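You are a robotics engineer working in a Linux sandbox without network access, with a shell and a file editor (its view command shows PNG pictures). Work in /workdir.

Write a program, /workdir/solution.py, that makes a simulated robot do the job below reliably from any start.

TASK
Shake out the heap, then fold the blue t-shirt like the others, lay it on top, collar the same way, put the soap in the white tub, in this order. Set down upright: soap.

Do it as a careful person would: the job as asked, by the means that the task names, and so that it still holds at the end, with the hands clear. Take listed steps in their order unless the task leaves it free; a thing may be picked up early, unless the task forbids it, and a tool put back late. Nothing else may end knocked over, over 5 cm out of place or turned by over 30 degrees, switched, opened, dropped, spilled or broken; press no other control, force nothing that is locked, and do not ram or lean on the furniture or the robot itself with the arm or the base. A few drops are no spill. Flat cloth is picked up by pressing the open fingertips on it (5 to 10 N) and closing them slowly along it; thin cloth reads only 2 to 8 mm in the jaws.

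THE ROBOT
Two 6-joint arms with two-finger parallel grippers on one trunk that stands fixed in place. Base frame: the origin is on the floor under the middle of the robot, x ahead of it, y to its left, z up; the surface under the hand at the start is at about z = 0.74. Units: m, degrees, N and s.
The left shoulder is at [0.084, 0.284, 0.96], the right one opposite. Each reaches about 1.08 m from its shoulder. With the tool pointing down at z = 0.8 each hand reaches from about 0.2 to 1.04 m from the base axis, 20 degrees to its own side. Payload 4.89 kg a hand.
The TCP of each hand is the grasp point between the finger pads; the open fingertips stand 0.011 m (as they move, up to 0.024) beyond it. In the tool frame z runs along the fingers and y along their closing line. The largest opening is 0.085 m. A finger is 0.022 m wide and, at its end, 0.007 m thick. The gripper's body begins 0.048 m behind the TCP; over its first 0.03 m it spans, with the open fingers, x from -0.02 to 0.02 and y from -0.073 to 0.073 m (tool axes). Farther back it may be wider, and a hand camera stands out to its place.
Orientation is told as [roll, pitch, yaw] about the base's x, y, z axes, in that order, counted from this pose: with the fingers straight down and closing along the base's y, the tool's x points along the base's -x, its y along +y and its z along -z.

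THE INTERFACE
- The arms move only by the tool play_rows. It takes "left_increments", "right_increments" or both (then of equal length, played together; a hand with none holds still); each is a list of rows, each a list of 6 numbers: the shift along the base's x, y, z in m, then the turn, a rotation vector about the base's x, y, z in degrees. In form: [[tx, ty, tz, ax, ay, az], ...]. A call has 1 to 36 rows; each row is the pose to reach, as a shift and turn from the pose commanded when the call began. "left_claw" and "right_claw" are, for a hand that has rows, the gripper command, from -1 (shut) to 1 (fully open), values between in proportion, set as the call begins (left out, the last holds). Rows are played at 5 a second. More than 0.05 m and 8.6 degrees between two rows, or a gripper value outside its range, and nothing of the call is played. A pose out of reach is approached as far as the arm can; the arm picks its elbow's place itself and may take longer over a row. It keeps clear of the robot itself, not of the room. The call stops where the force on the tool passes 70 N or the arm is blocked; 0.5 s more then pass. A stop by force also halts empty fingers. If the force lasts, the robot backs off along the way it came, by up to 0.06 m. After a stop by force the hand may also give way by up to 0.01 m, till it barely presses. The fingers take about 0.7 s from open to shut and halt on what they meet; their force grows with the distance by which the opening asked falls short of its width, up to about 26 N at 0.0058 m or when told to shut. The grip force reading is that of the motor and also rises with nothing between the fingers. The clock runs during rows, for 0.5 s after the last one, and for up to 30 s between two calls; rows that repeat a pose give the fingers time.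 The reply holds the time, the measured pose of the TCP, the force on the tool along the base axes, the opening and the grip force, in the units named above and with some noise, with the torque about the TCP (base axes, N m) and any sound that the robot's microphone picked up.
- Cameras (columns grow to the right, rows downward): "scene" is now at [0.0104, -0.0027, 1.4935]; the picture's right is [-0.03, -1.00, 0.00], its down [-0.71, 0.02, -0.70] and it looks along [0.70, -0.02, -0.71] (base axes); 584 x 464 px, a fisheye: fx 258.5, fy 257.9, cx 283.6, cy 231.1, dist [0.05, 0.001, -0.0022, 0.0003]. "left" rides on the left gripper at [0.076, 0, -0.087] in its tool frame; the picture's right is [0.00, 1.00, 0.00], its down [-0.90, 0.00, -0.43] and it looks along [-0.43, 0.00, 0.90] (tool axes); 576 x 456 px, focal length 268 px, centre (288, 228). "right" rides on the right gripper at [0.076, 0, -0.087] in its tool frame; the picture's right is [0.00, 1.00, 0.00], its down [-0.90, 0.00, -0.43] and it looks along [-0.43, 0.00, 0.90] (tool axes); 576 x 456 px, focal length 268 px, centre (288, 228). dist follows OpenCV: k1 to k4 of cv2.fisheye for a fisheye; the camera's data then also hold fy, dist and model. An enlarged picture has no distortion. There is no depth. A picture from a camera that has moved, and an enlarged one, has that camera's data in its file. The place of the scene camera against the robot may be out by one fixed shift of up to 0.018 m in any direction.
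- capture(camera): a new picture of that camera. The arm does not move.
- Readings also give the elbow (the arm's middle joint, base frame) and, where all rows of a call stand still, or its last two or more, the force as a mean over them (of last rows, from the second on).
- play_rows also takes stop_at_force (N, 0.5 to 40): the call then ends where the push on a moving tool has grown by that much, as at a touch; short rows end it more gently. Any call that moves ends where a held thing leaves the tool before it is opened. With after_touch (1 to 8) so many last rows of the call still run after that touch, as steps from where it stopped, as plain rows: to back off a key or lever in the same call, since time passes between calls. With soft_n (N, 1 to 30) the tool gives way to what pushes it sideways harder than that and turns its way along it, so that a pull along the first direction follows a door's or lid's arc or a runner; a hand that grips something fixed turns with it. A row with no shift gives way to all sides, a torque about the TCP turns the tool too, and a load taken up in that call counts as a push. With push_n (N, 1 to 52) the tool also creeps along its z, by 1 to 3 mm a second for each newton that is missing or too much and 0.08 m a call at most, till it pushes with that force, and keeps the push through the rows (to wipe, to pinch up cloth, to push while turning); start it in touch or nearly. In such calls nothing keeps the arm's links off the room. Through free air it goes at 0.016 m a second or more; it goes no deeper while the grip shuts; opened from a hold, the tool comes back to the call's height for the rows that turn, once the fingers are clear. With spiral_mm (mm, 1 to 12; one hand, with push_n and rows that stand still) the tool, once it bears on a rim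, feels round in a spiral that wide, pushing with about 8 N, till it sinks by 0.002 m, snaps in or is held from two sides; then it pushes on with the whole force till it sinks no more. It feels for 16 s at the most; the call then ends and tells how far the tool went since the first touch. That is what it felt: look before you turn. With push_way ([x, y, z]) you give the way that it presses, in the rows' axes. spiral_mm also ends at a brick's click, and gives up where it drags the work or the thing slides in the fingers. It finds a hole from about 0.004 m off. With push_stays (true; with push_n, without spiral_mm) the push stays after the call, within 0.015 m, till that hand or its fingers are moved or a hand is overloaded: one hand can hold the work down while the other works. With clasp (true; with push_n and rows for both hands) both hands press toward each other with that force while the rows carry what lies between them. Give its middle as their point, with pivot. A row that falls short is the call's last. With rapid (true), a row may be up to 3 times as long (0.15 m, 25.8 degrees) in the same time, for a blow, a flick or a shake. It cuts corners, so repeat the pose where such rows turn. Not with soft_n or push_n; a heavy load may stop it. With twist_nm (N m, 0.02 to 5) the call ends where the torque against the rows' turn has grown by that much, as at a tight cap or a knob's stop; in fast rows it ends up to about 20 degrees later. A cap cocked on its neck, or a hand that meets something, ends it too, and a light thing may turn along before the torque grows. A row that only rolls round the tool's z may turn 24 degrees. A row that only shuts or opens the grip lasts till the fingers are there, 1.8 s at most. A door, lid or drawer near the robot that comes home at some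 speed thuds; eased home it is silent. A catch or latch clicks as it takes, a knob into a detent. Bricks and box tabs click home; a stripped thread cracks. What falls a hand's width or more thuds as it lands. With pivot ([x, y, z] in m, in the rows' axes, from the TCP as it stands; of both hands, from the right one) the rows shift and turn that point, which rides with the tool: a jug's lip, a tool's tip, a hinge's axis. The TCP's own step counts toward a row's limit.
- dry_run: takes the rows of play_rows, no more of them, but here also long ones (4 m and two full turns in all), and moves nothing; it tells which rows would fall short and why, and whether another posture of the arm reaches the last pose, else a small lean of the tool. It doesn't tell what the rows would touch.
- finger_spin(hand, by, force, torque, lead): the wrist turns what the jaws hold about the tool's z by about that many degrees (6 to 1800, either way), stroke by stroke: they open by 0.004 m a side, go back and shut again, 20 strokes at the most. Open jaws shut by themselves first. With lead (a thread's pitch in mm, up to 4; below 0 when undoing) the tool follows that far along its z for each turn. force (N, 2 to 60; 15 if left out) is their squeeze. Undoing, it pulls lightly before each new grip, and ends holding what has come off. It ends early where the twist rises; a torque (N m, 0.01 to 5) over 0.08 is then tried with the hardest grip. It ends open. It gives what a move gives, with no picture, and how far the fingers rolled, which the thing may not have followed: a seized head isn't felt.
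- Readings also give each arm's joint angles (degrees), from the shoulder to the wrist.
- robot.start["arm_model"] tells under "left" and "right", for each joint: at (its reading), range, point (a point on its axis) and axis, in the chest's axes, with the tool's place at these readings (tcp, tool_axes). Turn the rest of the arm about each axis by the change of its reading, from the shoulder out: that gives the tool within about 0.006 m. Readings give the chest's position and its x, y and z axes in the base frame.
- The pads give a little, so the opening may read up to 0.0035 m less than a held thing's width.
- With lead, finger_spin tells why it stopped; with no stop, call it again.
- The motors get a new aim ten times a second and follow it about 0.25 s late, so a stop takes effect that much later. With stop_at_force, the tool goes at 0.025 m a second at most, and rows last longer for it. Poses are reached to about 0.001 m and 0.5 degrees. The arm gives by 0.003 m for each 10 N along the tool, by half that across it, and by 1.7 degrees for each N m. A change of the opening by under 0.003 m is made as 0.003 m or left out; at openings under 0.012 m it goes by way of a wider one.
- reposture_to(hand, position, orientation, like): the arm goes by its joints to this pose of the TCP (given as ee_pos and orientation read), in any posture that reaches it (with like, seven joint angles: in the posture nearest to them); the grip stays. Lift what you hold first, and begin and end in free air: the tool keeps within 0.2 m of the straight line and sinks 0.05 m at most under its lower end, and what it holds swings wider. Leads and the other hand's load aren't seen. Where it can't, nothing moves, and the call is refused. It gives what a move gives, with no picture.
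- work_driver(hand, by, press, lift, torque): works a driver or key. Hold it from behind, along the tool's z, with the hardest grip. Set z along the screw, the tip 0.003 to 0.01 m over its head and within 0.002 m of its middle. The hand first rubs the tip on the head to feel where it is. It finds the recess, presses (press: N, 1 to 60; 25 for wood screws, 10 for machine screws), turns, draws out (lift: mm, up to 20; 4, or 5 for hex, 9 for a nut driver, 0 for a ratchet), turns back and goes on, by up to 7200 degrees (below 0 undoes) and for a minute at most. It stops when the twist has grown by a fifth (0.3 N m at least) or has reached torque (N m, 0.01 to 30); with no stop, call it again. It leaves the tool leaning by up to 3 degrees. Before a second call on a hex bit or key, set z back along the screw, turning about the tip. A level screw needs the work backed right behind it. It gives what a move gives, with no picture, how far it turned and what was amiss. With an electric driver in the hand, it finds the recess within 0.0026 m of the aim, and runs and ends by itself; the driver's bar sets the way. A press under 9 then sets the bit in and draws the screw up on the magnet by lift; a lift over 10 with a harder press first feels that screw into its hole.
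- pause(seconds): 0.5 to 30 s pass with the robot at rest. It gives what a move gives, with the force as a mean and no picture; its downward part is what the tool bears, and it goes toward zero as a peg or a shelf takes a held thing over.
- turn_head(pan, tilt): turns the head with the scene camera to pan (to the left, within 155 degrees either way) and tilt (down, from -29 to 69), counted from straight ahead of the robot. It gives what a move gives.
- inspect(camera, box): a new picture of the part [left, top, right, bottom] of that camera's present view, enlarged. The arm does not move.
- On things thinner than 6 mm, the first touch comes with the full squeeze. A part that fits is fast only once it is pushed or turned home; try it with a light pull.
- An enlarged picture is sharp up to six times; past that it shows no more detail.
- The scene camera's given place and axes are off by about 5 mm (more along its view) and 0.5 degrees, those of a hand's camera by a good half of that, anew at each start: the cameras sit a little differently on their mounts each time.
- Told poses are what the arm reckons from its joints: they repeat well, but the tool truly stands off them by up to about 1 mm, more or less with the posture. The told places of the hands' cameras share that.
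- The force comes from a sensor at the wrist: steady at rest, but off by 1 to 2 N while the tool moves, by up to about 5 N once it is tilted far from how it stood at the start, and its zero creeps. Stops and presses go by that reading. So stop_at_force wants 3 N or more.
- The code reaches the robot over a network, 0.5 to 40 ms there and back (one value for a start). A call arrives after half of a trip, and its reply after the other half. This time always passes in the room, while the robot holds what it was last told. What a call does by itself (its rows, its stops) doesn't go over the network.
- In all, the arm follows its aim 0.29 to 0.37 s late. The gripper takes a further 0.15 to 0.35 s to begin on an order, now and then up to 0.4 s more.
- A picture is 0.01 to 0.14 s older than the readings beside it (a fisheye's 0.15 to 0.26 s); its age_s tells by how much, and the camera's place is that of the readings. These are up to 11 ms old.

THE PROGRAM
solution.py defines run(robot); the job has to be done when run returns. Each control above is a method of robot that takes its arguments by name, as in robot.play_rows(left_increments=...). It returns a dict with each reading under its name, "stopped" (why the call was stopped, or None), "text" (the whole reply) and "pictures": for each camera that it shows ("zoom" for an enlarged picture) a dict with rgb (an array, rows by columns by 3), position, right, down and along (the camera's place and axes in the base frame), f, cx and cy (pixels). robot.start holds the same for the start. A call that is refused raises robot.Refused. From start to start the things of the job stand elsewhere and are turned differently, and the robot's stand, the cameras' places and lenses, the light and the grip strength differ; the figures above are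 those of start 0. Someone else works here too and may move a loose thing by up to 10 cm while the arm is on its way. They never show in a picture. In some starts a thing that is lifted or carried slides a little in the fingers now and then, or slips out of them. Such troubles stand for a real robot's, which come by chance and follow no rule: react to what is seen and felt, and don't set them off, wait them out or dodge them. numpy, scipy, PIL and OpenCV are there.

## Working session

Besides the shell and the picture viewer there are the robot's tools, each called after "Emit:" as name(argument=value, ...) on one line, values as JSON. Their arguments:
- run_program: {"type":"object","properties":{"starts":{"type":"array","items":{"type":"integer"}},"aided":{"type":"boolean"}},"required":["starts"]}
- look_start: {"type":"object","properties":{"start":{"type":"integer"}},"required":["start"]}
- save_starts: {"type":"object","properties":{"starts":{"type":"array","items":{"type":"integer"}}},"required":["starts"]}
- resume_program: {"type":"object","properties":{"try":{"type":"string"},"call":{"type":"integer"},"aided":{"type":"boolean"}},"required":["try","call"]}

Start 0 reads:
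time_s: 0.0
left_ee_pos: [0.6538, 0.3894, 1.0333]
left_orientation: [0.0, 0.0, 0.0]
left_wrist_force: [0.0, 0.0, 0.0]
left_wrist_torque: [0.0, 0.0, 0.0]
left_opening: 0.0851
left_grip_force: 0.0
left_joint angles: [-10.1, 13.6, 0.0, 90.9, 104.4, 90.0, -10.1]
left_elbow: [0.159, 0.4311, 1.373]
right_ee_pos: [0.5546, -0.0796, 1.0355]
right_orientation: [-0.1, -0.2, 0.1]
right_wrist_force: [0.0, 0.0, 0.0]
right_wrist_torque: [0.0, 0.0, 0.0]
right_opening: 0.0851
right_grip_force: 0.1
right_joint angles: [21.7, 14.2, 0.0, 89.7, 104.1, 90.1, 21.6]
right_elbow: [0.1541, -0.3751, 1.372]
chest position: [-0.0, 0.0001, 0.96]
chest axes: [[1.0, 0.0, 0.0], [0.0, 1.0, 0.0], [0.0, 0.0, 1.0]]
head pan, tilt: [-1.6, 45.2]
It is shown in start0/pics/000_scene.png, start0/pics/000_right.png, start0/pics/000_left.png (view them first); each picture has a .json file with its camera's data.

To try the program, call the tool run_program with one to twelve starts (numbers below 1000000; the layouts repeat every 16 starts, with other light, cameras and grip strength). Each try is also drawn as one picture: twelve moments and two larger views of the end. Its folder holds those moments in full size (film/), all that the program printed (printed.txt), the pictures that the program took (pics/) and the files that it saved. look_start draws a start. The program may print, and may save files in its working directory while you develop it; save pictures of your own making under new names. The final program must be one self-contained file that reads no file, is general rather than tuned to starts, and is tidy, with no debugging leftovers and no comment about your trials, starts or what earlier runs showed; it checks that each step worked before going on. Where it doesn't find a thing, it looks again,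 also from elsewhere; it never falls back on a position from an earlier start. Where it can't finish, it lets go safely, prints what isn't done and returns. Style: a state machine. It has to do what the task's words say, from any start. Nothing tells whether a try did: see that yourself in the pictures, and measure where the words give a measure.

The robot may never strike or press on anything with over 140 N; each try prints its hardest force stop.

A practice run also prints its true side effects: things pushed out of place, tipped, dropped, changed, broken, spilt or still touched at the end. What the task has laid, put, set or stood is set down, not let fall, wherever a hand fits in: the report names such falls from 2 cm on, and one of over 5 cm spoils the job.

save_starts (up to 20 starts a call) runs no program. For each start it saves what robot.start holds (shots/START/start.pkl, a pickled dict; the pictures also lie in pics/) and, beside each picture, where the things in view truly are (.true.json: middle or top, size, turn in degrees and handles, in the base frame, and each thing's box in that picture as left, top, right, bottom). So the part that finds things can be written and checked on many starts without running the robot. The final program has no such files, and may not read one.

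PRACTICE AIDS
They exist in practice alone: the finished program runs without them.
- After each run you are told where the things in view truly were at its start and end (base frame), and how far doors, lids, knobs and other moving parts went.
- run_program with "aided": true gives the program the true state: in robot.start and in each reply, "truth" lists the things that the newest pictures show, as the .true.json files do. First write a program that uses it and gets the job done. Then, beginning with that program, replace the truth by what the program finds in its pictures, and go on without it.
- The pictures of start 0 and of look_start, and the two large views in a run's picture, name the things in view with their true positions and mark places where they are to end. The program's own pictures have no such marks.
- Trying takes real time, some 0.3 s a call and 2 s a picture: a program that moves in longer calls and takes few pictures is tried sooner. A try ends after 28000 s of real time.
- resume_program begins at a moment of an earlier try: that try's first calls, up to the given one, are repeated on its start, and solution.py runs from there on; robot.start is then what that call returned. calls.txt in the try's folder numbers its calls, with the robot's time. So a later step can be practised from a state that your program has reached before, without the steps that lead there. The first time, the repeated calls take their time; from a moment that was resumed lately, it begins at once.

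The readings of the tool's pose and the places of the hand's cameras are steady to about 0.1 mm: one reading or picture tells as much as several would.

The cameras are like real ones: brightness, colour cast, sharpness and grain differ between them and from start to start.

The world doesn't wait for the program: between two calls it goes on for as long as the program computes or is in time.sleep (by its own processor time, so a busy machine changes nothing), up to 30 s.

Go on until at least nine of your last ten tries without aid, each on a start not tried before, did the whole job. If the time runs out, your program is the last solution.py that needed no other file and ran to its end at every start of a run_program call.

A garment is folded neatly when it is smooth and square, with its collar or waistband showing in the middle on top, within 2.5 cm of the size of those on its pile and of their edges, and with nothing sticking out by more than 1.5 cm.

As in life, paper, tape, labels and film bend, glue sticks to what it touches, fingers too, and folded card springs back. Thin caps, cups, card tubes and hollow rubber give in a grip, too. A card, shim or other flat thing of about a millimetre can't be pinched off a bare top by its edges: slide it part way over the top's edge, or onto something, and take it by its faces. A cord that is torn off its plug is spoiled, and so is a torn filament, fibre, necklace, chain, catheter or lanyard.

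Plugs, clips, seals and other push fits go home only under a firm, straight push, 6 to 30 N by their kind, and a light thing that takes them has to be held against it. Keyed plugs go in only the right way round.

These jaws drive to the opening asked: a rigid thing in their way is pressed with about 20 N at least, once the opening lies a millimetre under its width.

```bash
cd /workdir; ls -laR . | head -50; cat start0/pics/*.json; nproc; free -g; python3 -c "import cv2, numpy, scipy; print(cv2.__version__, numpy.__version__, scipy.__version__)"; pip list 2>/dev/null
```

```text
.:
total 16
drwxr-xr-x  4 agent agent 4096 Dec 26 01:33 .
drwxr-xr-x 22 root  root  4096 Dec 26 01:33 ..
drwxr-xr-x  2 agent agent 4096 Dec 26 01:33 pics
drwxr-xr-x  3 agent agent 4096 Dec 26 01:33 start0

./pics:
total 8
drwxr-xr-x 2 agent agent 4096 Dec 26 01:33 .
drwxr-xr-x 4 agent agent 4096 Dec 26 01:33 ..

./start0:
total 12
drwxr-xr-x 3 agent agent 4096 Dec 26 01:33 .
drwxr-xr-x 4 agent agent 4096 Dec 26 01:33 ..
drwxr-xr-x 2 agent agent 4096 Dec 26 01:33 pics

./start0/pics:
total 1112
drwxr-xr-x 2 agent agent   4096 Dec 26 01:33 .
drwxr-xr-x 3 agent agent   4096 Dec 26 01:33 ..
-rw-r--r-- 1 agent agent    194 Jan  1  1970 000_left.json
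-rw-r--r-- 1 agent agent 359739 Jan  1  1970 000_left.png
-rw-r--r-- 1 agent agent    197 Jan  1  1970 000_right.json
-rw-r--r-- 1 agent agent 360532 Jan  1  1970 000_right.png
-rw-r--r-- 1 agent agent    272 Jan  1  1970 000_scene.json
-rw-r--r-- 1 agent agent 391702 Jan  1  1970 000_scene.png
{"position": [0.5768, 0.3896, 1.1204], "right": [-0.0012, 1.0, 0.0001], "down": [0.9024, 0.001, 0.4309], "along": [0.4309, 0.0007, -0.9024], "f": 267.5, "cx": 288.0, "cy": 228.0, "age_s": 0.027}{"position": [0.4778, -0.0801, 1.1214], "right": [-0.0018, 1.0, -0.001], "down": [0.9013, 0.0021, 0.4332], "along": [0.4332, -0.0002, -0.9013], "f": 267.5, "cx": 288.0, "cy": 228.0, "age_s": 0.047}{"position": [0.0104, -0.0027, 1.4935], "right": [-0.0276, -0.9996, 0.0], "down": [-0.7089, 0.0196, -0.705], "along": [0.7048, -0.0195, -0.7092], "f": 258.5, "cx": 283.6, "cy": 231.1, "fy": 257.9, "dist": [0.05, 0.001, -0.0022, 0.0003], "model": "fisheye", "age_s": 0.235}2
               total        used        free      shared  buff/cache   available
Mem:               3           0           3           0           0           3
Swap:              0           0           0
4.12.0 2.3.5 1.16.1
```

View /workdir/start0/pics/000_scene.png

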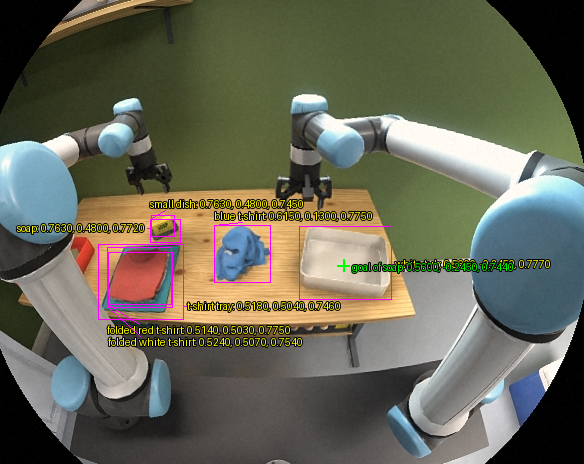

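View /workdir/start0/pics/000_right.png

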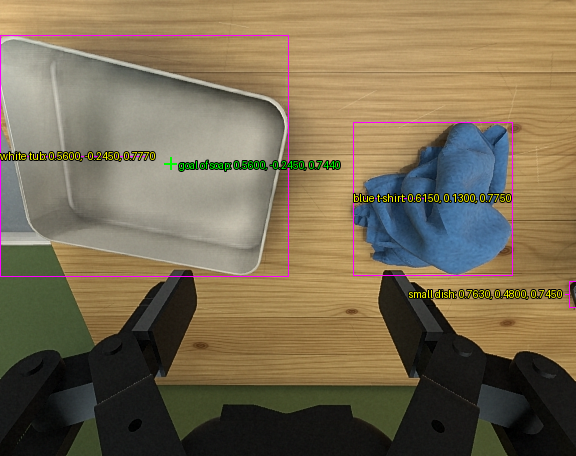

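View /workdir/start0/pics/000_left.png

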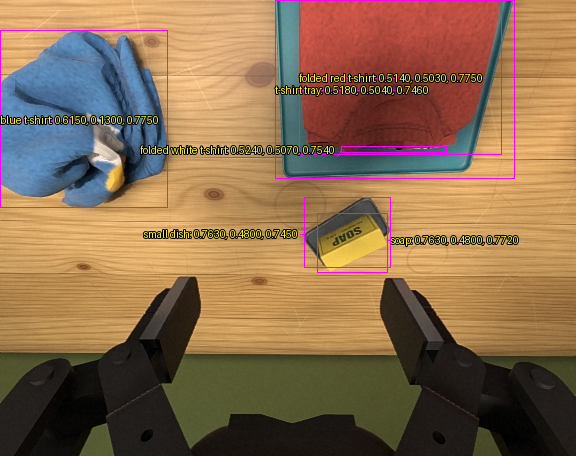

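Emit:
save_starts(starts=[0,1,2,3,4,5,6,7,8,9,10,11,12,13,14,15])

```text
shots/0: start.pkl, pics/000_scene.true.json, pics/000_right.true.json, pics/000_left.true.json
shots/1: start.pkl, pics/000_scene.true.json, pics/000_right.true.json, pics/000_left.true.json
shots/2: start.pkl, pics/000_scene.true.json, pics/000_right.true.json, pics/000_left.true.json
shots/3: start.pkl, pics/000_scene.true.json, pics/000_right.true.json, pics/000_left.true.json
shots/4: start.pkl, pics/000_scene.true.json, pics/000_right.true.json, pics/000_left.true.json
shots/5: start.pkl, pics/000_scene.true.json, pics/000_right.true.json, pics/000_left.true.json
shots/6: start.pkl, pics/000_scene.true.json, pics/000_right.true.json, pics/000_left.true.json
shots/7: start.pkl, pics/000_scene.true.json, pics/000_right.true.json, pics/000_left.true.json
shots/8: start.pkl, pics/000_scene.true.json, pics/000_right.true.json, pics/000_left.true.json
shots/9: start.pkl, pics/000_scene.true.json, pics/000_right.true.json, pics/000_left.true.json
shots/10: start.pkl, pics/000_scene.true.json, pics/000_right.true.json, pics/000_left.true.json
shots/11: start.pkl, pics/000_scene.true.json, pics/000_right.true.json, pics/000_left.true.json
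shots/12: start.pkl, pics/000_scene.true.json, pics/000_right.true.json, pics/000_left.true.json
shots/13: start.pkl, pics/000_scene.true.json, pics/000_right.true.json, pics/000_left.true.json
shots/14: start.pkl, pics/000_scene.true.json, pics/000_right.true.json, pics/000_left.true.json
shots/15: start.pkl, pics/000_scene.true.json, pics/000_right.true.json, pics/000_left.true.json
```

```bash
cd /workdir; ls -R shots/0; cat shots/0/pics/000_scene.true.json; python3 -c "
import pickle
d=pickle.load(open('shots/0/start.pkl','rb'))
for k,v in d.items():
    if k=='pictures':
        for c,p in v.items():
            print(c,{a:(b if a!='rgb' else b.shape) for a,b in p.items()})
    else: print(k,':',v)
"
```

```text
shots/0:
pics
start.pkl

shots/0/pics:
000_left.json
000_left.png
000_left.true.json
000_right.json
000_right.png
000_right.true.json
000_scene.json
000_scene.png
000_scene.true.json
{"time_s": 0.0, "things": [{"name": "blue t-shirt", "centre": [0.615, 0.13, 0.775], "corners": [[0.506, 0.198, 0.744], [0.587, 0.03, 0.746], [0.713, 0.064, 0.75], [0.653, 0.215, 0.75]], "top_z": 0.868, "own_corners": [[0.534, 0.135, 0.742], [0.61, 0.153, 0.741], [0.632, 0.032, 0.741], [0.554, 0.203, 0.743]], "lies_open": 0.17, "neck": [0.706, 0.077, 0.741], "box": [214, 225, 270, 282]}, {"name": "soap", "centre": [0.763, 0.48, 0.772], "size": [0.09, 0.03, 0.056], "yaw": 121.0, "tilt": 0, "foot_top_z": [0.744, 0.8], "box": [151, 215, 174, 236]}, {"name": "wash tub", "top": [0.56, -0.245, 0.744], "size": [0.27, 0.2], "yaw": -102.0}, {"name": "folded red t-shirt", "centre": [0.514, 0.503, 0.775], "size": [0.215, 0.244, 0.021], "yaw": -87.0, "tilt": 0, "foot_top_z": [0.765, 0.785], "box": [107, 247, 171, 304]}, {"name": "white tub", "centre": [0.56, -0.245, 0.777], "size": [0.3, 0.23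, 0.075], "yaw": -102.0, "tilt": 0, "foot_top_z": [0.74, 0.815], "box": [299, 226, 391, 299]}, {"name": "small dish", "centre": [0.763, 0.48, 0.745], "size": [0.12, 0.075, 0.01], "yaw": 126.0, "tilt": 0, "foot_top_z": [0.74, 0.75], "box": [150, 219, 180, 242]}, {"name": "folded white t-shirt", "centre": [0.524, 0.507, 0.754], "size": [0.215, 0.244, 0.021], "yaw": -88.0, "tilt": 0, "foot_top_z": [0.742, 0.766], "box": [108, 252, 172, 307]}, {"name": "t-shirt tray", "centre": [0.518, 0.504, 0.746], "size": [0.26, 0.3, 0.012], "yaw": -88.0, "tilt": 0, "foot_top_z": [0.74, 0.752], "box": [98, 244, 183, 319]}]}stopped : None
text : time_s: 0.0
left_ee_pos: [0.6538, 0.3894, 1.0333]
left_orientation: [0.0, 0.0, 0.0]
left_wrist_force: [0.0, 0.0, 0.0]
left_wrist_torque: [0.0, 0.0, 0.0]
left_opening: 0.0851
left_grip_force: 0.0
left_joint angles: [-10.1, 13.6, 0.0, 90.9, 104.4, 90.0, -10.1]
left_elbow: [0.159, 0.4311, 1.373]
right_ee_pos: [0.5546, -0.0796, 1.0355]
right_orientation: [-0.1, -0.2, 0.1]
right_wrist_force: [0.0, 0.0, 0.0]
right_wrist_torque: [0.0, 0.0, 0.0]
right_opening: 0.0851
right_grip_force: 0.1
right_joint angles: [21.7, 14.2, 0.0, 89.7, 104.1, 90.1, 21.6]
right_elbow: [0.1541, -0.3751, 1.372]
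chest position: [-0.0, 0.0001, 0.96]
chest axes: [[1.0, 0.0, 0.0], [0.0, 1.0, 0.0], [0.0, 0.0, 1.0]]
head pan, tilt: [-1.6, 45.2]
time_s : 0.0
left_ee_pos : [0.6538, 0.3894, 1.0333]
left_orientation : [0.0, 0.0, 0.0]
left_wrist_force : [0.0, 0.0, 0.0]
left_wrist_torque : [0.0, 0.0, 0.0]
left_opening : 0.0851
left_grip_force : 0.0
left_joint angles : [-10.1, 13.6, 0.0, 90.9, 104.4, 90.0, -10.1]
left_elbow : [0.159, 0.4311, 1.373]
right_ee_pos : [0.5546, -0.0796, 1.0355]
right_orientation : [-0.1, -0.2, 0.1]
right_wrist_force : [0.0, 0.0, 0.0]
right_wrist_torque : [0.0, 0.0, 0.0]
right_opening : 0.0851
right_grip_force : 0.1
right_joint angles : [21.7, 14.2, 0.0, 89.7, 104.1, 90.1, 21.6]
right_elbow : [0.1541, -0.3751, 1.372]
chest position : [-0.0, 0.0001, 0.96]
chest axes : [[1.0, 0.0, 0.0], [0.0, 1.0, 0.0], [0.0, 0.0, 1.0]]
head pan, tilt : [-1.6, 45.2]
scene {'position': array([ 0.0104, -0.0027,  1.4935]), 'right': array([-0.0276, -0.9996,  0.    ]), 'down': array([-0.7089,  0.0196, -0.705 ]), 'along': array([ 0.7048, -0.0195, -0.7092]), 'f': 258.5, 'cx': 283.6, 'cy': 231.1, 'fy': 257.9, 'dist': array([ 0.05  ,  0.001 , -0.0022,  0.0003]), 'model': 'fisheye', 'age_s': 0.235, 'rgb': (464, 584, 3)}
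right {'position': array([ 0.4778, -0.0801,  1.1214]), 'right': array([-0.0018,  1.    , -0.001 ]), 'down': array([0.9013, 0.0021, 0.4332]), 'along': array([ 4.332e-01, -2.000e-04, -9.013e-01]), 'f': 267.5, 'cx': 288.0, 'cy': 228.0, 'age_s': 0.047, 'rgb': (456, 576, 3)}
left {'position': array([0.5768, 0.3896, 1.1204]), 'right': array([-1.2e-03,  1.0e+00,  1.0e-04]), 'down': array([0.9024, 0.001 , 0.4309]), 'along': array([ 4.309e-01,  7.000e-04, -9.024e-01]), 'f': 267.5, 'cx': 288.0, 'cy': 228.0, 'age_s': 0.027, 'rgb': (456, 576, 3)}
arm_model : {'left': {'at': [-10.08, 13.56, 0.0, 90.89, 104.44, 89.99, -10.06], 'range': [[-170.0, 170.0], [-95.0, 112.0], [0.0, 0.0], [2.0, 164.0], [-66.0, 273.0], [-170.0, 170.0], [-175.0, 175.0]], 'point': [[0.06, 0.42, 0.0], [0.0842, 0.2841, 0.0], [0.0842, 0.2841, 0.0], [0.1593, 0.4305, 0.4132], [0.5331, 0.497, 0.3154], [0.5553, 0.372, 0.3154], [0.6537, 0.3895, 0.2153]], 'axis': [[0.0, 0.0, -1.0], [-0.1751, 0.9846, 0.0], [0.0, 0.0, 0.0], [-0.1751, 0.9846, 0.0], [0.1751, -0.9846, 0.0], [0.9846, 0.1751, -0.0001], [0.0001, 0.0001, 1.0]], 'slides': [False, False, False, False, False, False, False], 'tcp': [0.6537, 0.3894, 0.0733], 'tool_axes': [[-1.0, -0.0004, 0.0001], [-0.0004, 1.0, -0.0001], [-0.0001, -0.0001, -1.0]]}, 'right': {'at': [21.67, 14.23, 0.0, 89.73, 104.08, 90.11, 21.62], 'range': [[-170.0, 170.0], [-95.0, 112.0], [0.0, 0.0], [2.0, 164.0], [-66.0, 273.0], [-170.0, 170.0], [-175.0, 175.0]], 'point': [[0.06, -0.42, 0.0], [0.009, -0.2918, 0.0], [0.009, -0.2918, 0.0], [0.1545, -0.3749, 0.412], [0.508, -0.2344, 0.3174], [0.4611, -0.1164, 0.3174], [0.5543, -0.0796, 0.2176]], 'axis': [[0.0, 0.0, 1.0], [-0.3693, 0.9293, 0.0], [0.0, 0.0, 0.0], [-0.3693, 0.9293, 0.0], [0.3693, -0.9293, 0.0], [-0.9293, -0.3693, -0.0022], [0.0027, -0.001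, -1.0]], 'slides': [False, False, False, False, False, False, False], 'tcp': [0.5547, -0.0797, 0.0756], 'tool_axes': [[-1.0, -0.001, -0.0027], [-0.001, 1.0, -0.001], [0.0027, -0.001, -1.0]]}}
```

```bash
cd /workdir; mkdir -p dev/v; python3 -c "
import pickle,numpy as np
from PIL import Image, ImageDraw
for g in range(4):
    ims=[]
    for s in range(g*4,g*4+4):
        d=pickle.load(open(f'shots/{s}/start.pkl','rb'))
        im=Image.fromarray(d['pictures']['scene']['rgb']); 
        ImageDraw.Draw(im).text((5,5),str(s),fill=(255,255,0))
        ims.append(np.array(im))
    Image.fromarray(np.vstack([np.hstack(ims[:2]),np.hstack(ims[2:])])).save(f'dev/v/scenes{g}.png')
"
```

```text
(no output)
```

View /workdir/dev/v/scenes0.png

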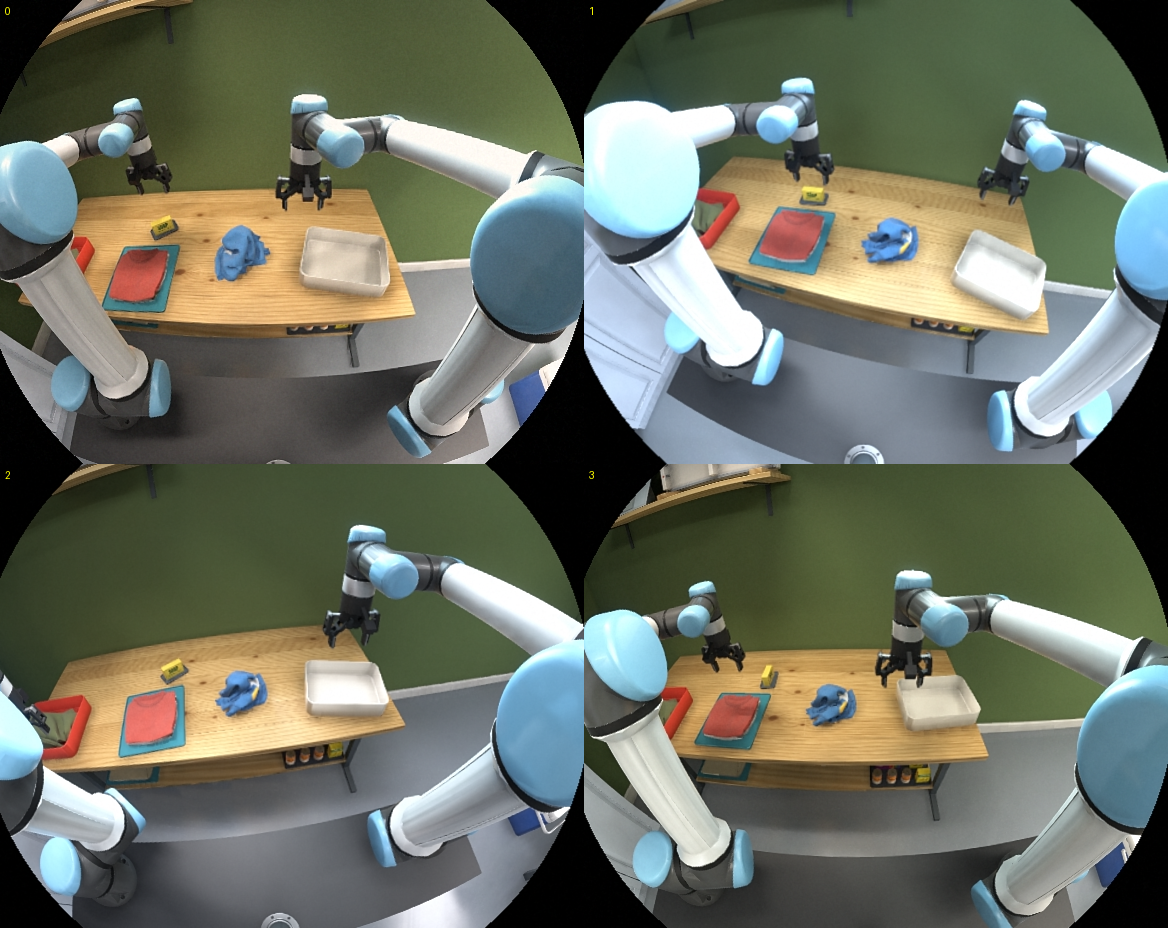

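View /workdir/dev/v/scenes1.png

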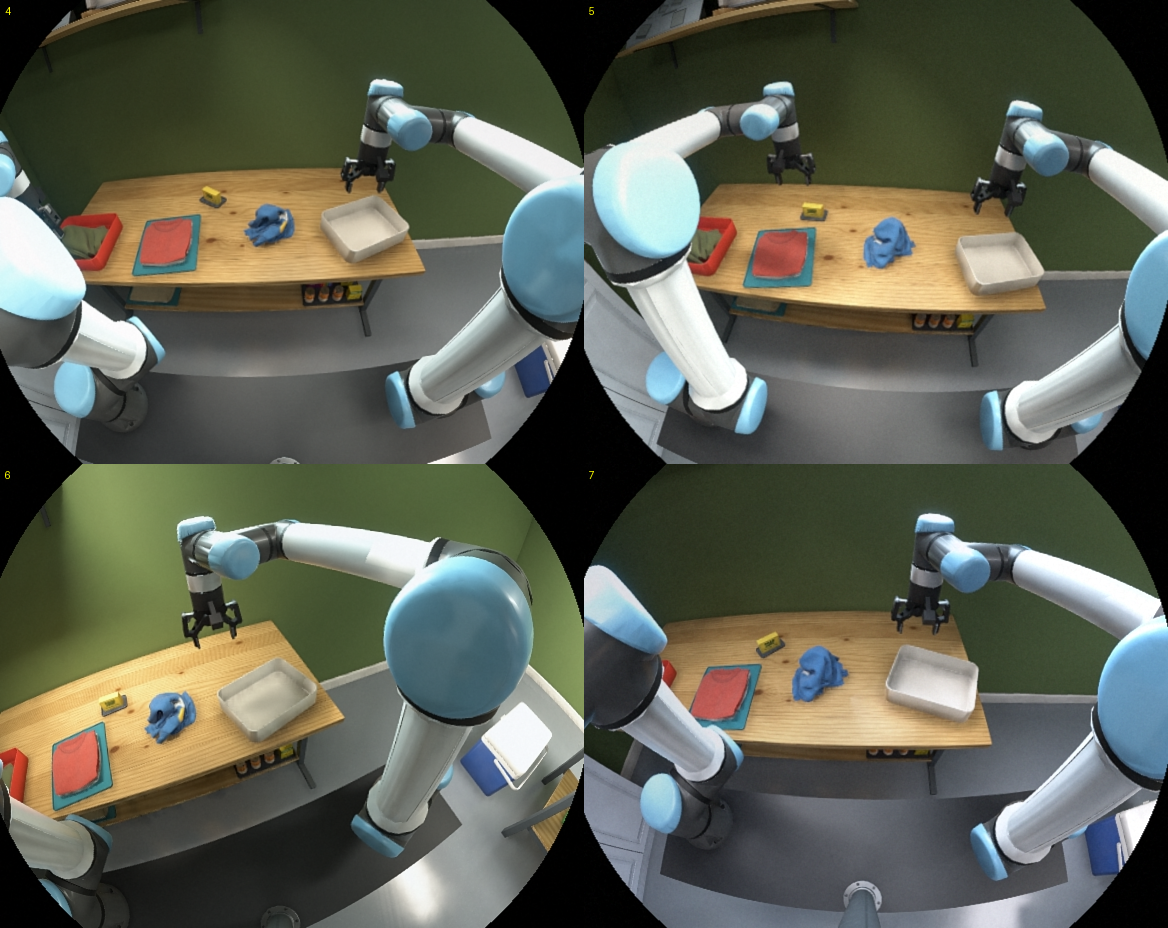

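View /workdir/dev/v/scenes2.png

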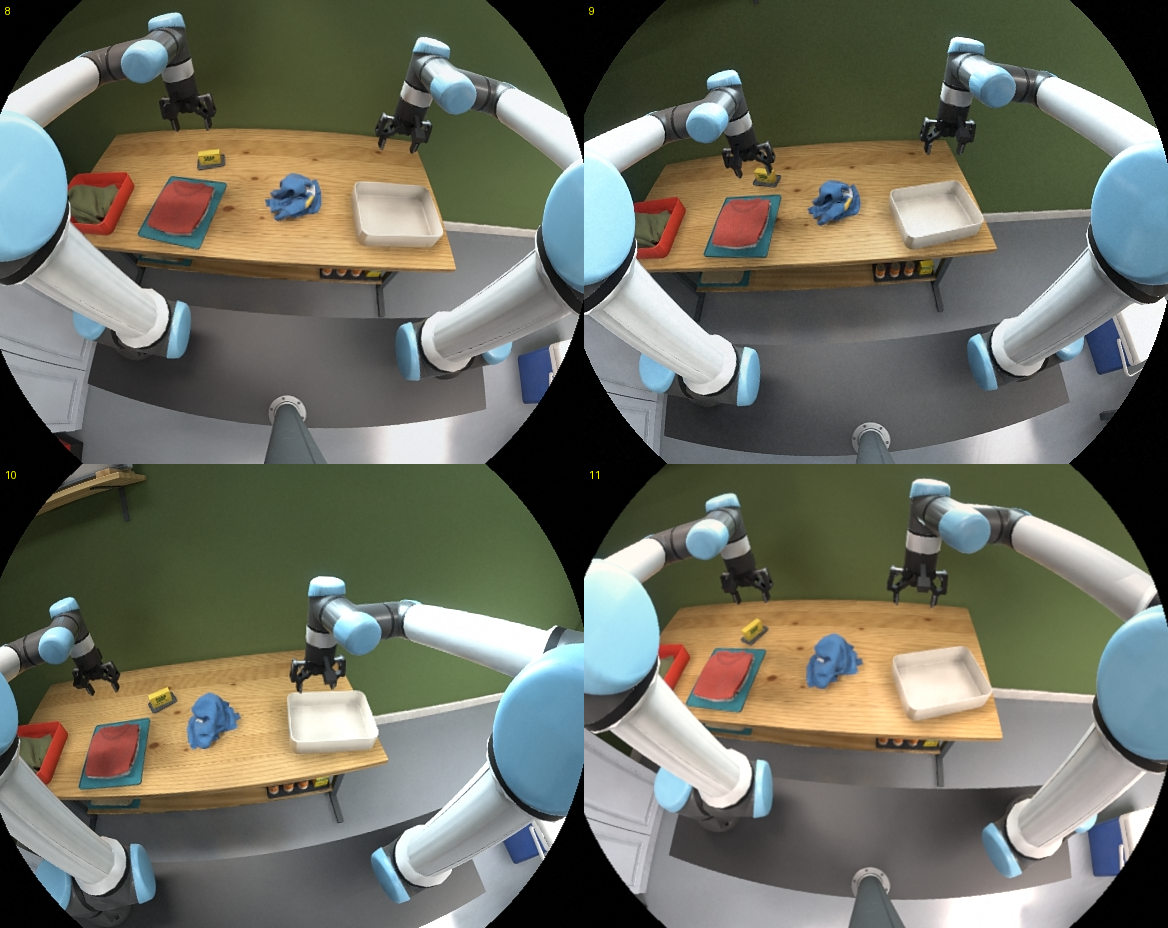

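View /workdir/dev/v/scenes3.png

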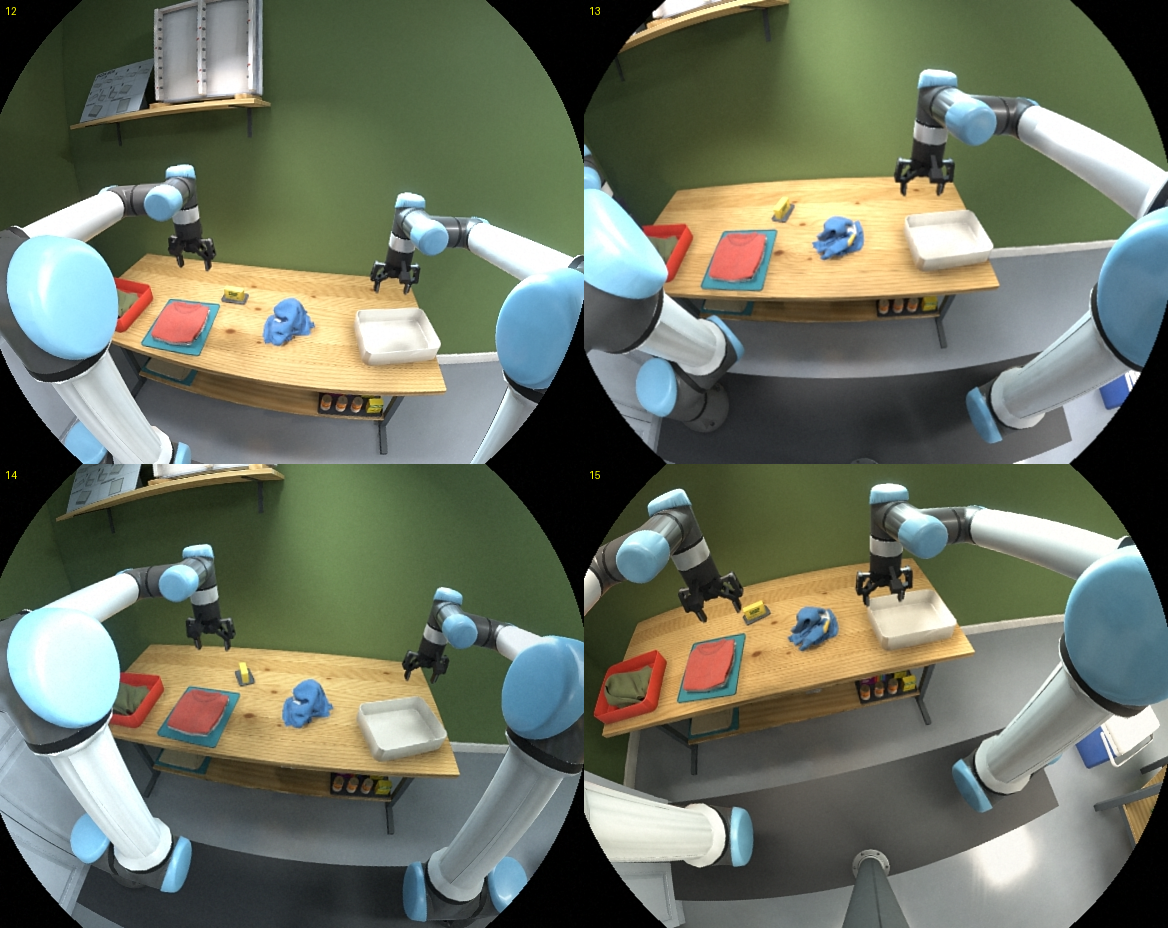

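```bash
cd /workdir; python3 -c "
import json,pickle
for s in range(16):
    d=pickle.load(open(f'shots/{s}/start.pkl','rb'))
    print('==',s,d['left_ee_pos'],d['right_ee_pos'],d['head pan, tilt'],d['chest position'])
    for t in json.load(open(f'shots/{s}/pics/000_scene.true.json'))['things']:
        if t['name']=='wash tub': continue
        print('  ',t['name'],t.get('centre'),t.get('size',''),t.get('yaw',''),t.get('foot_top_z',''),t.get('lies_open',''),t.get('top_z',''))
"
```

```text
== 0 [0.6538, 0.3894, 1.0333] [0.5546, -0.0796, 1.0355] [-1.6, 45.2] [-0.0, 0.0001, 0.96]
   blue t-shirt [0.615, 0.13, 0.775]    0.17 0.868
   soap [0.763, 0.48, 0.772] [0.09, 0.03, 0.056] 121.0 [0.744, 0.8]  
   folded red t-shirt [0.514, 0.503, 0.775] [0.215, 0.244, 0.021] -87.0 [0.765, 0.785]  
   white tub [0.56, -0.245, 0.777] [0.3, 0.23, 0.075] -102.0 [0.74, 0.815]  
   small dish [0.763, 0.48, 0.745] [0.12, 0.075, 0.01] 126.0 [0.74, 0.75]  
   folded white t-shirt [0.524, 0.507, 0.754] [0.215, 0.244, 0.021] -88.0 [0.742, 0.766]  
   t-shirt tray [0.518, 0.504, 0.746] [0.26, 0.3, 0.012] -88.0 [0.74, 0.752]  
== 1 [0.5718, 0.3227, 1.0121] [0.6297, -0.2368, 1.0086] [13.6, 47.9] [0.0, 0.0, 0.9601]
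   blue t-shirt [0.597, 0.06, 0.775]    0.17 0.868
   soap [0.771, 0.432, 0.772] [0.09, 0.03, 0.056] 93.0 [0.744, 0.8]  
   folded red t-shirt [0.542, 0.426, 0.775] [0.215, 0.244, 0.021] -85.0 [0.765, 0.785]  
   folded white t-shirt [0.552, 0.432, 0.754] [0.215, 0.244, 0.021] -87.0 [0.742, 0.766]  
   white tub [0.531, -0.328, 0.777] [0.3, 0.23, 0.075] -110.0 [0.74, 0.815]  
   t-shirt tray [0.546, 0.427, 0.746] [0.26, 0.3, 0.012] -86.0 [0.74, 0.752]  
   small dish [0.771, 0.432, 0.745] [0.12, 0.075, 0.01] 98.0 [0.74, 0.75]  
== 2 [0.4013, 0.6093, 1.0285] [0.5246, -0.2906, 1.0856] [-10.3, 47.3] [-0.0001, 0.0, 0.9599]
   blue t-shirt [0.697, 0.01, 0.775]    0.17 0.868
   soap [0.881, 0.311, 0.772] [0.09, 0.03, 0.056] -59.0 [0.744, 0.8]  
   white tub [0.641, -0.374, 0.777] [0.3, 0.23, 0.075] -101.0 [0.74, 0.815]  
   folded red t-shirt [0.632, 0.371, 0.775] [0.215, 0.244, 0.021] -84.0 [0.765, 0.785]  
   green shorts [0.627, 0.867, 0.777]    0.18 0.867
   red tub [0.626, 0.858, 0.777] [0.33, 0.27, 0.075] -90.0 [0.74, 0.815]  
   folded white t-shirt [0.642, 0.378, 0.754] [0.215, 0.244, 0.021] -86.0 [0.742, 0.766]  
   t-shirt tray [0.636, 0.372, 0.746] [0.26, 0.3, 0.012] -85.0 [0.74, 0.752]  
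== 3 [0.6724, 0.4468, 1.012] [0.5485, -0.1151, 1.0427] [-0.6, 42.8] [-0.0, -0.0002, 0.9601]
   blue t-shirt [0.747, 0.11, 0.775]    0.17 0.868
   soap [0.932, 0.432, 0.772] [0.09, 0.03, 0.056] 0.0 [0.744, 0.8]  
   folded red t-shirt [0.682, 0.527, 0.775] [0.215, 0.244, 0.021] -91.0 [0.765, 0.785]  
   folded white t-shirt [0.689, 0.528, 0.754] [0.215, 0.244, 0.021] -93.0 [0.742, 0.766]  
   t-shirt tray [0.686, 0.528, 0.746] [0.26, 0.3, 0.012] -92.0 [0.74, 0.752]  
   small dish [0.932, 0.432, 0.745] [0.12, 0.075, 0.01] 5.0 [0.74, 0.75]  
   white tub [0.748, -0.309, 0.777] [0.3, 0.23, 0.075] -84.0 [0.74, 0.815]  
== 4 [0.4008, 0.6078, 1.1064] [0.5755, -0.258, 1.0665] [-3.0, 46.3] [0.0, -0.0001, 0.9598]
   blue t-shirt [0.747, 0.01, 0.775]    0.17 0.868
   soap [0.943, 0.281, 0.772] [0.09, 0.03, 0.056] 53.0 [0.744, 0.8]  
   white tub [0.706, -0.36, 0.777] [0.3, 0.23, 0.075] -68.0 [0.74, 0.815]  
== 5 [0.662, 0.2832, 1.0703] [0.5587, -0.2963, 1.0766] [4.8, 43.3] [0.0002, -0.0001, 0.9599]
   blue t-shirt [0.715, -0.02, 0.775]    0.17 0.868
   soap [0.887, 0.316, 0.772] [0.09, 0.03, 0.056] 84.0 [0.744, 0.8]  
   folded red t-shirt [0.628, 0.388, 0.775] [0.215, 0.244, 0.021] -80.0 [0.765, 0.785]  
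   folded white t-shirt [0.638, 0.398, 0.754] [0.215, 0.244, 0.021] -82.0 [0.742, 0.766]  
   t-shirt tray [0.632, 0.389, 0.746] [0.26, 0.3, 0.012] -81.0 [0.74, 0.752]  
   white tub [0.636, -0.45, 0.777] [0.3, 0.23, 0.075] -80.0 [0.74, 0.815]  
   small dish [0.887, 0.316, 0.745] [0.12, 0.075, 0.01] 89.0 [0.74, 0.75]  
== 6 [0.3618, 0.6542, 1.0531] [0.5511, -0.1024, 1.09] [-24.6, 48.6] [0.0001, -0.0, 0.9599]
   blue t-shirt [0.647, 0.11, 0.775]    0.17 0.868
   soap [0.812, 0.352, 0.772] [0.09, 0.03, 0.056] 90.0 [0.744, 0.8]  
   white tub [0.571, -0.243, 0.777] [0.3, 0.23, 0.075] -73.0 [0.74, 0.815]  
   folded red t-shirt [0.576, 0.508, 0.775] [0.215, 0.244, 0.021] -83.0 [0.765, 0.785]  
   folded white t-shirt [0.586, 0.516, 0.754] [0.215, 0.244, 0.021] -85.0 [0.742, 0.766]  
   t-shirt tray [0.58, 0.509, 0.746] [0.26, 0.3, 0.012] -84.0 [0.74, 0.752]  
== 7 [0.3565, 0.6788, 1.0122] [0.5442, -0.1356, 1.0353] [0.4, 53.4] [-0.0, -0.0, 0.9602]
   blue t-shirt [0.615, 0.18, 0.775]    0.17 0.868
   soap [0.783, 0.413, 0.772] [0.09, 0.03, 0.056] 127.0 [0.744, 0.8]  
   white tub [0.576, -0.235, 0.777] [0.3, 0.23, 0.075] -109.0 [0.74, 0.815]  
   folded red t-shirt [0.523, 0.544, 0.775] [0.215, 0.244, 0.021] -87.0 [0.765, 0.785]  
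   folded white t-shirt [0.532, 0.549, 0.754] [0.215, 0.244, 0.021] -88.0 [0.742, 0.766]  
   t-shirt tray [0.527, 0.545, 0.746] [0.26, 0.3, 0.012] -88.0 [0.74, 0.752]  
   green shorts [0.527, 1.017, 0.777]    0.18 0.867
   red tub [0.526, 1.008, 0.777] [0.33, 0.27, 0.075] -90.0 [0.74, 0.815]  
== 8 [0.5606, 0.3014, 1.0856] [0.5575, -0.2587, 1.0533] [4.5, 56.8] [-0.0002, 0.0, 0.96]
   blue t-shirt [0.597, 0.01, 0.775]    0.17 0.868
   soap [0.788, 0.378, 0.772] [0.09, 0.03, 0.056] 100.0 [0.744, 0.8]  
   white tub [0.539, -0.346, 0.777] [0.3, 0.23, 0.075] -88.0 [0.74, 0.815]  
   folded red t-shirt [0.528, 0.426, 0.775] [0.215, 0.244, 0.021] -97.0 [0.765, 0.785]  
   folded white t-shirt [0.534, 0.421, 0.754] [0.215, 0.244, 0.021] -98.0 [0.742, 0.766]  
   t-shirt tray [0.532, 0.426, 0.746] [0.26, 0.3, 0.012] -98.0 [0.74, 0.752]  
   small dish [0.788, 0.378, 0.745] [0.12, 0.075, 0.01] 105.0 [0.74, 0.75]  
== 9 [0.5928, 0.2829, 1.021] [0.5697, -0.2563, 1.0807] [-5.2, 53.2] [0.0001, -0.0001, 0.9602]
   blue t-shirt [0.697, 0.06, 0.775]    0.17 0.868
   soap [0.881, 0.373, 0.772] [0.09, 0.03, 0.056] -109.0 [0.744, 0.8]  
   folded red t-shirt [0.628, 0.426, 0.775] [0.215, 0.244, 0.021] -93.0 [0.765, 0.785]  
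   folded white t-shirt [0.634, 0.425, 0.754] [0.215, 0.244, 0.021] -94.0 [0.742, 0.766]  
   t-shirt tray [0.632, 0.426, 0.746] [0.26, 0.3, 0.012] -94.0 [0.74, 0.752]  
   white tub [0.604, -0.302, 0.777] [0.3, 0.23, 0.075] -81.0 [0.74, 0.815]  
   small dish [0.881, 0.373, 0.745] [0.12, 0.075, 0.01] -104.0 [0.74, 0.75]  
== 10 [0.6123, 0.4276, 1.0192] [0.5202, -0.2092, 1.0105] [-10.2, 44.2] [0.0, -0.0, 0.9601]
   blue t-shirt [0.665, 0.13, 0.775]    0.17 0.868
   soap [0.817, 0.35, 0.772] [0.09, 0.03, 0.056] -65.0 [0.744, 0.8]  
   folded red t-shirt [0.573, 0.512, 0.775] [0.215, 0.244, 0.021] -87.0 [0.765, 0.785]  
   white tub [0.58, -0.301, 0.777] [0.3, 0.23, 0.075] -97.0 [0.74, 0.815]  
   folded white t-shirt [0.583, 0.516, 0.754] [0.215, 0.244, 0.021] -88.0 [0.742, 0.766]  
   t-shirt tray [0.577, 0.513, 0.746] [0.26, 0.3, 0.012] -87.0 [0.74, 0.752]  
   small dish [0.817, 0.35, 0.745] [0.12, 0.075, 0.01] -60.0 [0.74, 0.75]  
== 11 [0.5755, 0.38, 1.0729] [0.5555, -0.0745, 1.083] [3.3, 55.5] [-0.0002, 0.0, 0.9601]
   blue t-shirt [0.615, 0.18, 0.775]    0.17 0.868
   soap [0.781, 0.559, 0.772] [0.09, 0.03, 0.056] 149.0 [0.744, 0.8]  
   white tub [0.541, -0.208, 0.777] [0.3, 0.23, 0.075] -74.0 [0.74, 0.815]  
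   folded red t-shirt [0.535, 0.6, 0.775] [0.215, 0.244, 0.021] -91.0 [0.765, 0.785]  
   folded white t-shirt [0.542, 0.601, 0.754] [0.215, 0.244, 0.021] -93.0 [0.742, 0.766]  
   t-shirt tray [0.54, 0.601, 0.746] [0.26, 0.3, 0.012] -92.0 [0.74, 0.752]  
   small dish [0.781, 0.559, 0.745] [0.12, 0.075, 0.01] 154.0 [0.74, 0.75]  
== 12 [0.5975, 0.3926, 1.1147] [0.6587, -0.2073, 1.0505] [9.5, 24.3] [-0.0, -0.0, 0.9599]
   blue t-shirt [0.765, 0.13, 0.775]    0.17 0.868
   soap [0.901, 0.401, 0.772] [0.09, 0.03, 0.056] 85.0 [0.744, 0.8]  
   white tub [0.731, -0.302, 0.777] [0.3, 0.23, 0.075] -83.0 [0.74, 0.815]  
   folded red t-shirt [0.672, 0.564, 0.775] [0.215, 0.244, 0.021] -84.0 [0.765, 0.785]  
   folded white t-shirt [0.682, 0.571, 0.754] [0.215, 0.244, 0.021] -86.0 [0.742, 0.766]  
   t-shirt tray [0.676, 0.565, 0.746] [0.26, 0.3, 0.012] -85.0 [0.74, 0.752]  
== 13 [0.394, 0.6249, 1.085] [0.5318, -0.1773, 1.1018] [-2.9, 45.2] [-0.0, -0.0001, 0.9601]
   blue t-shirt [0.697, 0.06, 0.775]    0.17 0.868
   soap [0.879, 0.326, 0.772] [0.09, 0.03, 0.056] 162.0 [0.744, 0.8]  
   white tub [0.658, -0.354, 0.777] [0.3, 0.23, 0.075] -84.0 [0.74, 0.815]  
   folded red t-shirt [0.615, 0.46, 0.775] [0.215, 0.244, 0.021] -90.0 [0.765, 0.785]  
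   folded white t-shirt [0.621, 0.462, 0.754] [0.215, 0.244, 0.021] -91.0 [0.742, 0.766]  
   t-shirt tray [0.619, 0.461, 0.746] [0.26, 0.3, 0.012] -90.0 [0.74, 0.752]  
== 14 [0.6379, 0.3194, 1.0932] [0.6792, -0.3378, 1.0136] [8.8, 42.4] [0.0001, 0.0001, 0.9598]
   blue t-shirt [0.765, 0.031, 0.775]    0.17 0.868
   soap [0.932, 0.333, 0.772] [0.09, 0.03, 0.056] -156.0 [0.744, 0.8]  
   white tub [0.68, -0.343, 0.777] [0.3, 0.23, 0.075] -73.0 [0.74, 0.815]  
   folded red t-shirt [0.666, 0.456, 0.775] [0.215, 0.244, 0.021] -93.0 [0.765, 0.785]  
   folded white t-shirt [0.673, 0.455, 0.754] [0.215, 0.244, 0.021] -94.0 [0.742, 0.766]  
   t-shirt tray [0.67, 0.456, 0.746] [0.26, 0.3, 0.012] -94.0 [0.74, 0.752]  
== 15 [0.5152, 0.2197, 1.0999] [0.5261, -0.1927, 1.0246] [-13.9, 59.6] [0.0001, 0.0, 0.96]
   blue t-shirt [0.747, 0.01, 0.775]    0.17 0.868
   soap [0.926, 0.257, 0.772] [0.09, 0.03, 0.056] 105.0 [0.744, 0.8]  
   white tub [0.689, -0.361, 0.777] [0.3, 0.23, 0.075] -88.0 [0.74, 0.815]  
   folded red t-shirt [0.681, 0.444, 0.775] [0.215, 0.244, 0.021] -95.0 [0.765, 0.785]  
   folded white t-shirt [0.688, 0.441, 0.754] [0.215, 0.244, 0.021] -97.0 [0.742, 0.766]  
```

```bash
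cd /workdir; cat > solution.py <<'EOF'
import numpy as np, os, sys, time
from scipy.spatial.transform import Rotation as R
def run(robot):
    print(os.getcwd(), os.listdir('.'), sys.version)
    st=robot.start
    print(st['truth'])
    print([a for a in dir(robot) if not a.startswith('_')])
    def move(st,h,p,rv=(0,0,0)):
        d=np.array(p)-np.array(st[h+'_ee_pos'])
        n=int(max(np.linalg.norm(d)/0.045,np.linalg.norm(rv)/8))+1
        rows=[list(d*(i+1)/n)+list(np.array(rv)*(i+1)/n) for i in range(n)]
        t=time.time()
        r=robot.play_rows(**{h+'_increments':rows})
        print(time.time()-t, r['text'], list(r['pictures']))
        return r
    r=move(st,'left',[0.56,0.50,1.0],(0,25,0))
    r=robot.capture(camera='left'); print(r.keys(), r['text'])
    r=robot.inspect(camera='left',box=[144,0,432,228]); print(r['text'])
    r=move(r,'left',[0.40,0.50,0.86],(0,-60,0))
    r=robot.capture(camera='left')
    r=robot.inspect(camera='scene',box=[90,230,200,330]); print(r['text'])
    r=robot.inspect(camera='scene',box=[190,200,300,300]); print(r['text'])
    r=robot.turn_head(pan=0,tilt=45); print(r['text'],list(r['pictures']))
EOF
```

```text
(no output)
```

Emit:
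run_program(starts=[0], aided=true)

```text
start 0: the program crashed; ended at 2 s after 3 calls; force stops 0; side effects: none; picture: runs/002_start0/film.png
truly, at the start (base frame, m): blue t-shirt middle [0.615, 0.13, 0.775], its own corners (two of the hem, then the upper outer ends) [[0.534, 0.135, 0.742], [0.61, 0.153, 0.741], [0.632, 0.032, 0.741], [0.554, 0.203, 0.743]], the middle of its top edge [0.706, 0.077, 0.741], 17% lying open; soap middle [0.763, 0.48, 0.772], turned 121.0 degrees; wash tub top [0.56, -0.245, 0.744], turned -102.0 degrees; folded red t-shirt middle [0.514, 0.503, 0.775], turned -87.0 degrees; white tub middle [0.56, -0.245, 0.777], turned -102.0 degrees; small dish middle [0.763, 0.48, 0.745], turned 126.0 degrees; folded white t-shirt middle [0.524, 0.507, 0.754], turned -88.0 degrees; t-shirt tray middle [0.518, 0.504, 0.746], turned -88.0 degrees
truly, at the end (base frame, m): blue t-shirt middle [0.615, 0.13, 0.775], its own corners (two of the hem, then the upper outer ends) [[0.534, 0.135, 0.742], [0.61, 0.153, 0.741], [0.632, 0.032, 0.741], [0.554, 0.203, 0.743]], the middle of its top edge [0.706, 0.077, 0.741], 17% lying open; soap middle [0.763, 0.48, 0.772], turned 121.0 degrees; wash tub top [0.56, -0.245, 0.744], turned -102.0 degrees; folded red t-shirt middle [0.514, 0.503, 0.775], turned -87.0 degrees; folded white t-shirt middle [0.524, 0.507, 0.754], turned -88.0 degrees; t-shirt tray middle [0.518, 0.504, 0.746], turned -88.0 degrees; white tub middle [0.56, -0.245, 0.777], turned -102.0 degrees; small dish middle [0.763, 0.48, 0.745], turned 126.0 degrees
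1, 0.153, 0.741], [0.632, 0.032, 0.741], [0.554, 0.203, 0.743]], 'lies_open': 0.17, 'neck': [0.706, 0.077, 0.741]}, {'name': 'soap', 'centre': [0.763, 0.48, 0.772], 'size': [0.09, 0.03, 0.056], 'yaw': 121.0, 'tilt': 0, 'foot_top_z': [0.744, 0.8]}, {'name': 'wash tub', 'top': [0.56, -0.245, 0.744], 'size': [0.27, 0.2], 'yaw': -102.0}, {'name': 'folded red t-shirt', 'centre': [0.514, 0.503, 0.775], 'size': [0.215, 0.244, 0.021], 'yaw': -87.0, 'tilt': 0, 'foot_top_z': [0.765, 0.785]}, {'name': 'white tub', 'centre': [0.56, -0.245, 0.777], 'size': [0.3, 0.23, 0.075], 'yaw': -102.0, 'tilt': 0, 'foot_top_z': [0.74, 0.815]}, {'name': 'small dish', 'centre': [0.763, 0.48, 0.745], 'size': [0.12, 0.075, 0.01], 'yaw': 126.0, 'tilt': 0, 'foot_top_z': [0.74, 0.75]}, {'name': 'folded white t-shirt', 'centre': [0.524, 0.507, 0.754], 'size': [0.215, 0.244, 0.021], 'yaw': -88.0, 'tilt': 0, 'foot_top_z': [0.742, 0.766]}, {'name': 't-shirt tray', 'centre': [0.518, 0.504, 0.746], 'size': [0.26, 0.3, 0.012], 'yaw': -88.0, 'tilt': 0, 'foot_top_z': [0.74, 0.752]}]
['Refused', 'start']
0.8087508678436279 time_s: 1.5
left_ee_pos: [0.5601, 0.5, 1.0005]
left_orientation: [0.0, 24.9, 0.1]
left_wrist_force: [-1.1, -0.3, 1.7]
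left_wrist_torque: [0.05, -0.3, 0.0]
left_opening: 0.0851
left_grip_force: 0.0
left_joint angles: [-20.3, 16.9, 0.0, 88.9, 82.3, 98.4, -18.5]
left_elbow: [0.178, 0.456, 1.367]
right_ee_pos: [0.5546, -0.0794, 1.0356]
right_orientation: [0.0, -0.2, 0.1]
right_wrist_force: [0.0, 0.2, 0.1]
right_wrist_torque: [-0.03, -0.01, 0.0]
right_opening: 0.0851
right_grip_force: 0.1
right_joint angles: [21.7, 14.2, 0.0, 89.7, 104.1, 90.1, 21.6]
right_elbow: [0.1551, -0.3749, 1.3721]
left joints allow a turn about the tool's z of: [150.0, -190.0]
chest position: [-0.0, 0.0002, 0.96]
chest axes: [[1.0, 0.0001, 0.0], [-0.0001, 1.0, -0.0001], [0.0, 0.0001, 1.0]]
head pan, tilt: [-1.6, 45.2] []
dict_keys(['stopped', 'text', 'taken', 'truth', 'pictures']) taken
2.00 times; it has an f, cx and cy of its own
Traceback (most recent call last):
  File "solution.py", line 19, in run
    r=move(r,'left',[0.40,0.50,0.86],(0,-60,0))
  File "solution.py", line 9, in move
    d=np.array(p)-np.array(st[h+'_ee_pos'])
                           ~~^^^^^^^^^^^^^
KeyError: 'left_ee_pos'
```

```bash
cd /workdir; ls -R runs/002_start0; head -c 600 runs/002_start0/printed.txt; cat runs/002_start0/calls.txt
```

```text
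runs/002_start0:
calls.txt
film
film.png
pics
printed.txt
solution.py

runs/002_start0/film:
00_0s.png
01_0s.png
02_0s.png
03_0s.png
04_0s.png
05_0s.png
06_2s.png
07_2s.png
08_2s.png
09_2s.png
10_2s.png
11_2s.png

runs/002_start0/pics:
000_left.json
000_left.png
000_right.json
000_right.png
000_scene.json
000_scene.png
002_left.json
002_left.png
003_zoom.json
003_zoom.png
/workdir/runs/002_start0 ['.link', 'solution.py', 'printed.txt', 'pics'] 3.13.15 (main, Aug  5 2026, 12:25:43) [GCC 15.3.0]
[{'name': 'blue t-shirt', 'centre': [0.615, 0.13, 0.775], 'corners': [[0.506, 0.198, 0.744], [0.587, 0.03, 0.746], [0.713, 0.064, 0.75], [0.653, 0.215, 0.75]], 'top_z': 0.868, 'own_corners': [[0.534, 0.135, 0.742], [0.61, 0.153, 0.741], [0.632, 0.032, 0.741], [0.554, 0.203, 0.743]], 'lies_open': 0.17, 'neck': [0.706, 0.077, 0.741]}, {'name': 'soap', 'centre': [0.763, 0.48, 0.772], 'size': [0.09, 0.03, 0.056], 'yaw': 121.0, 'tilt': 0, 'foot_top_z': [0.744, 0.8]}, {'name': 1 1.5 s play_rows
2 1.6 s capture
3 1.6 s inspect
```

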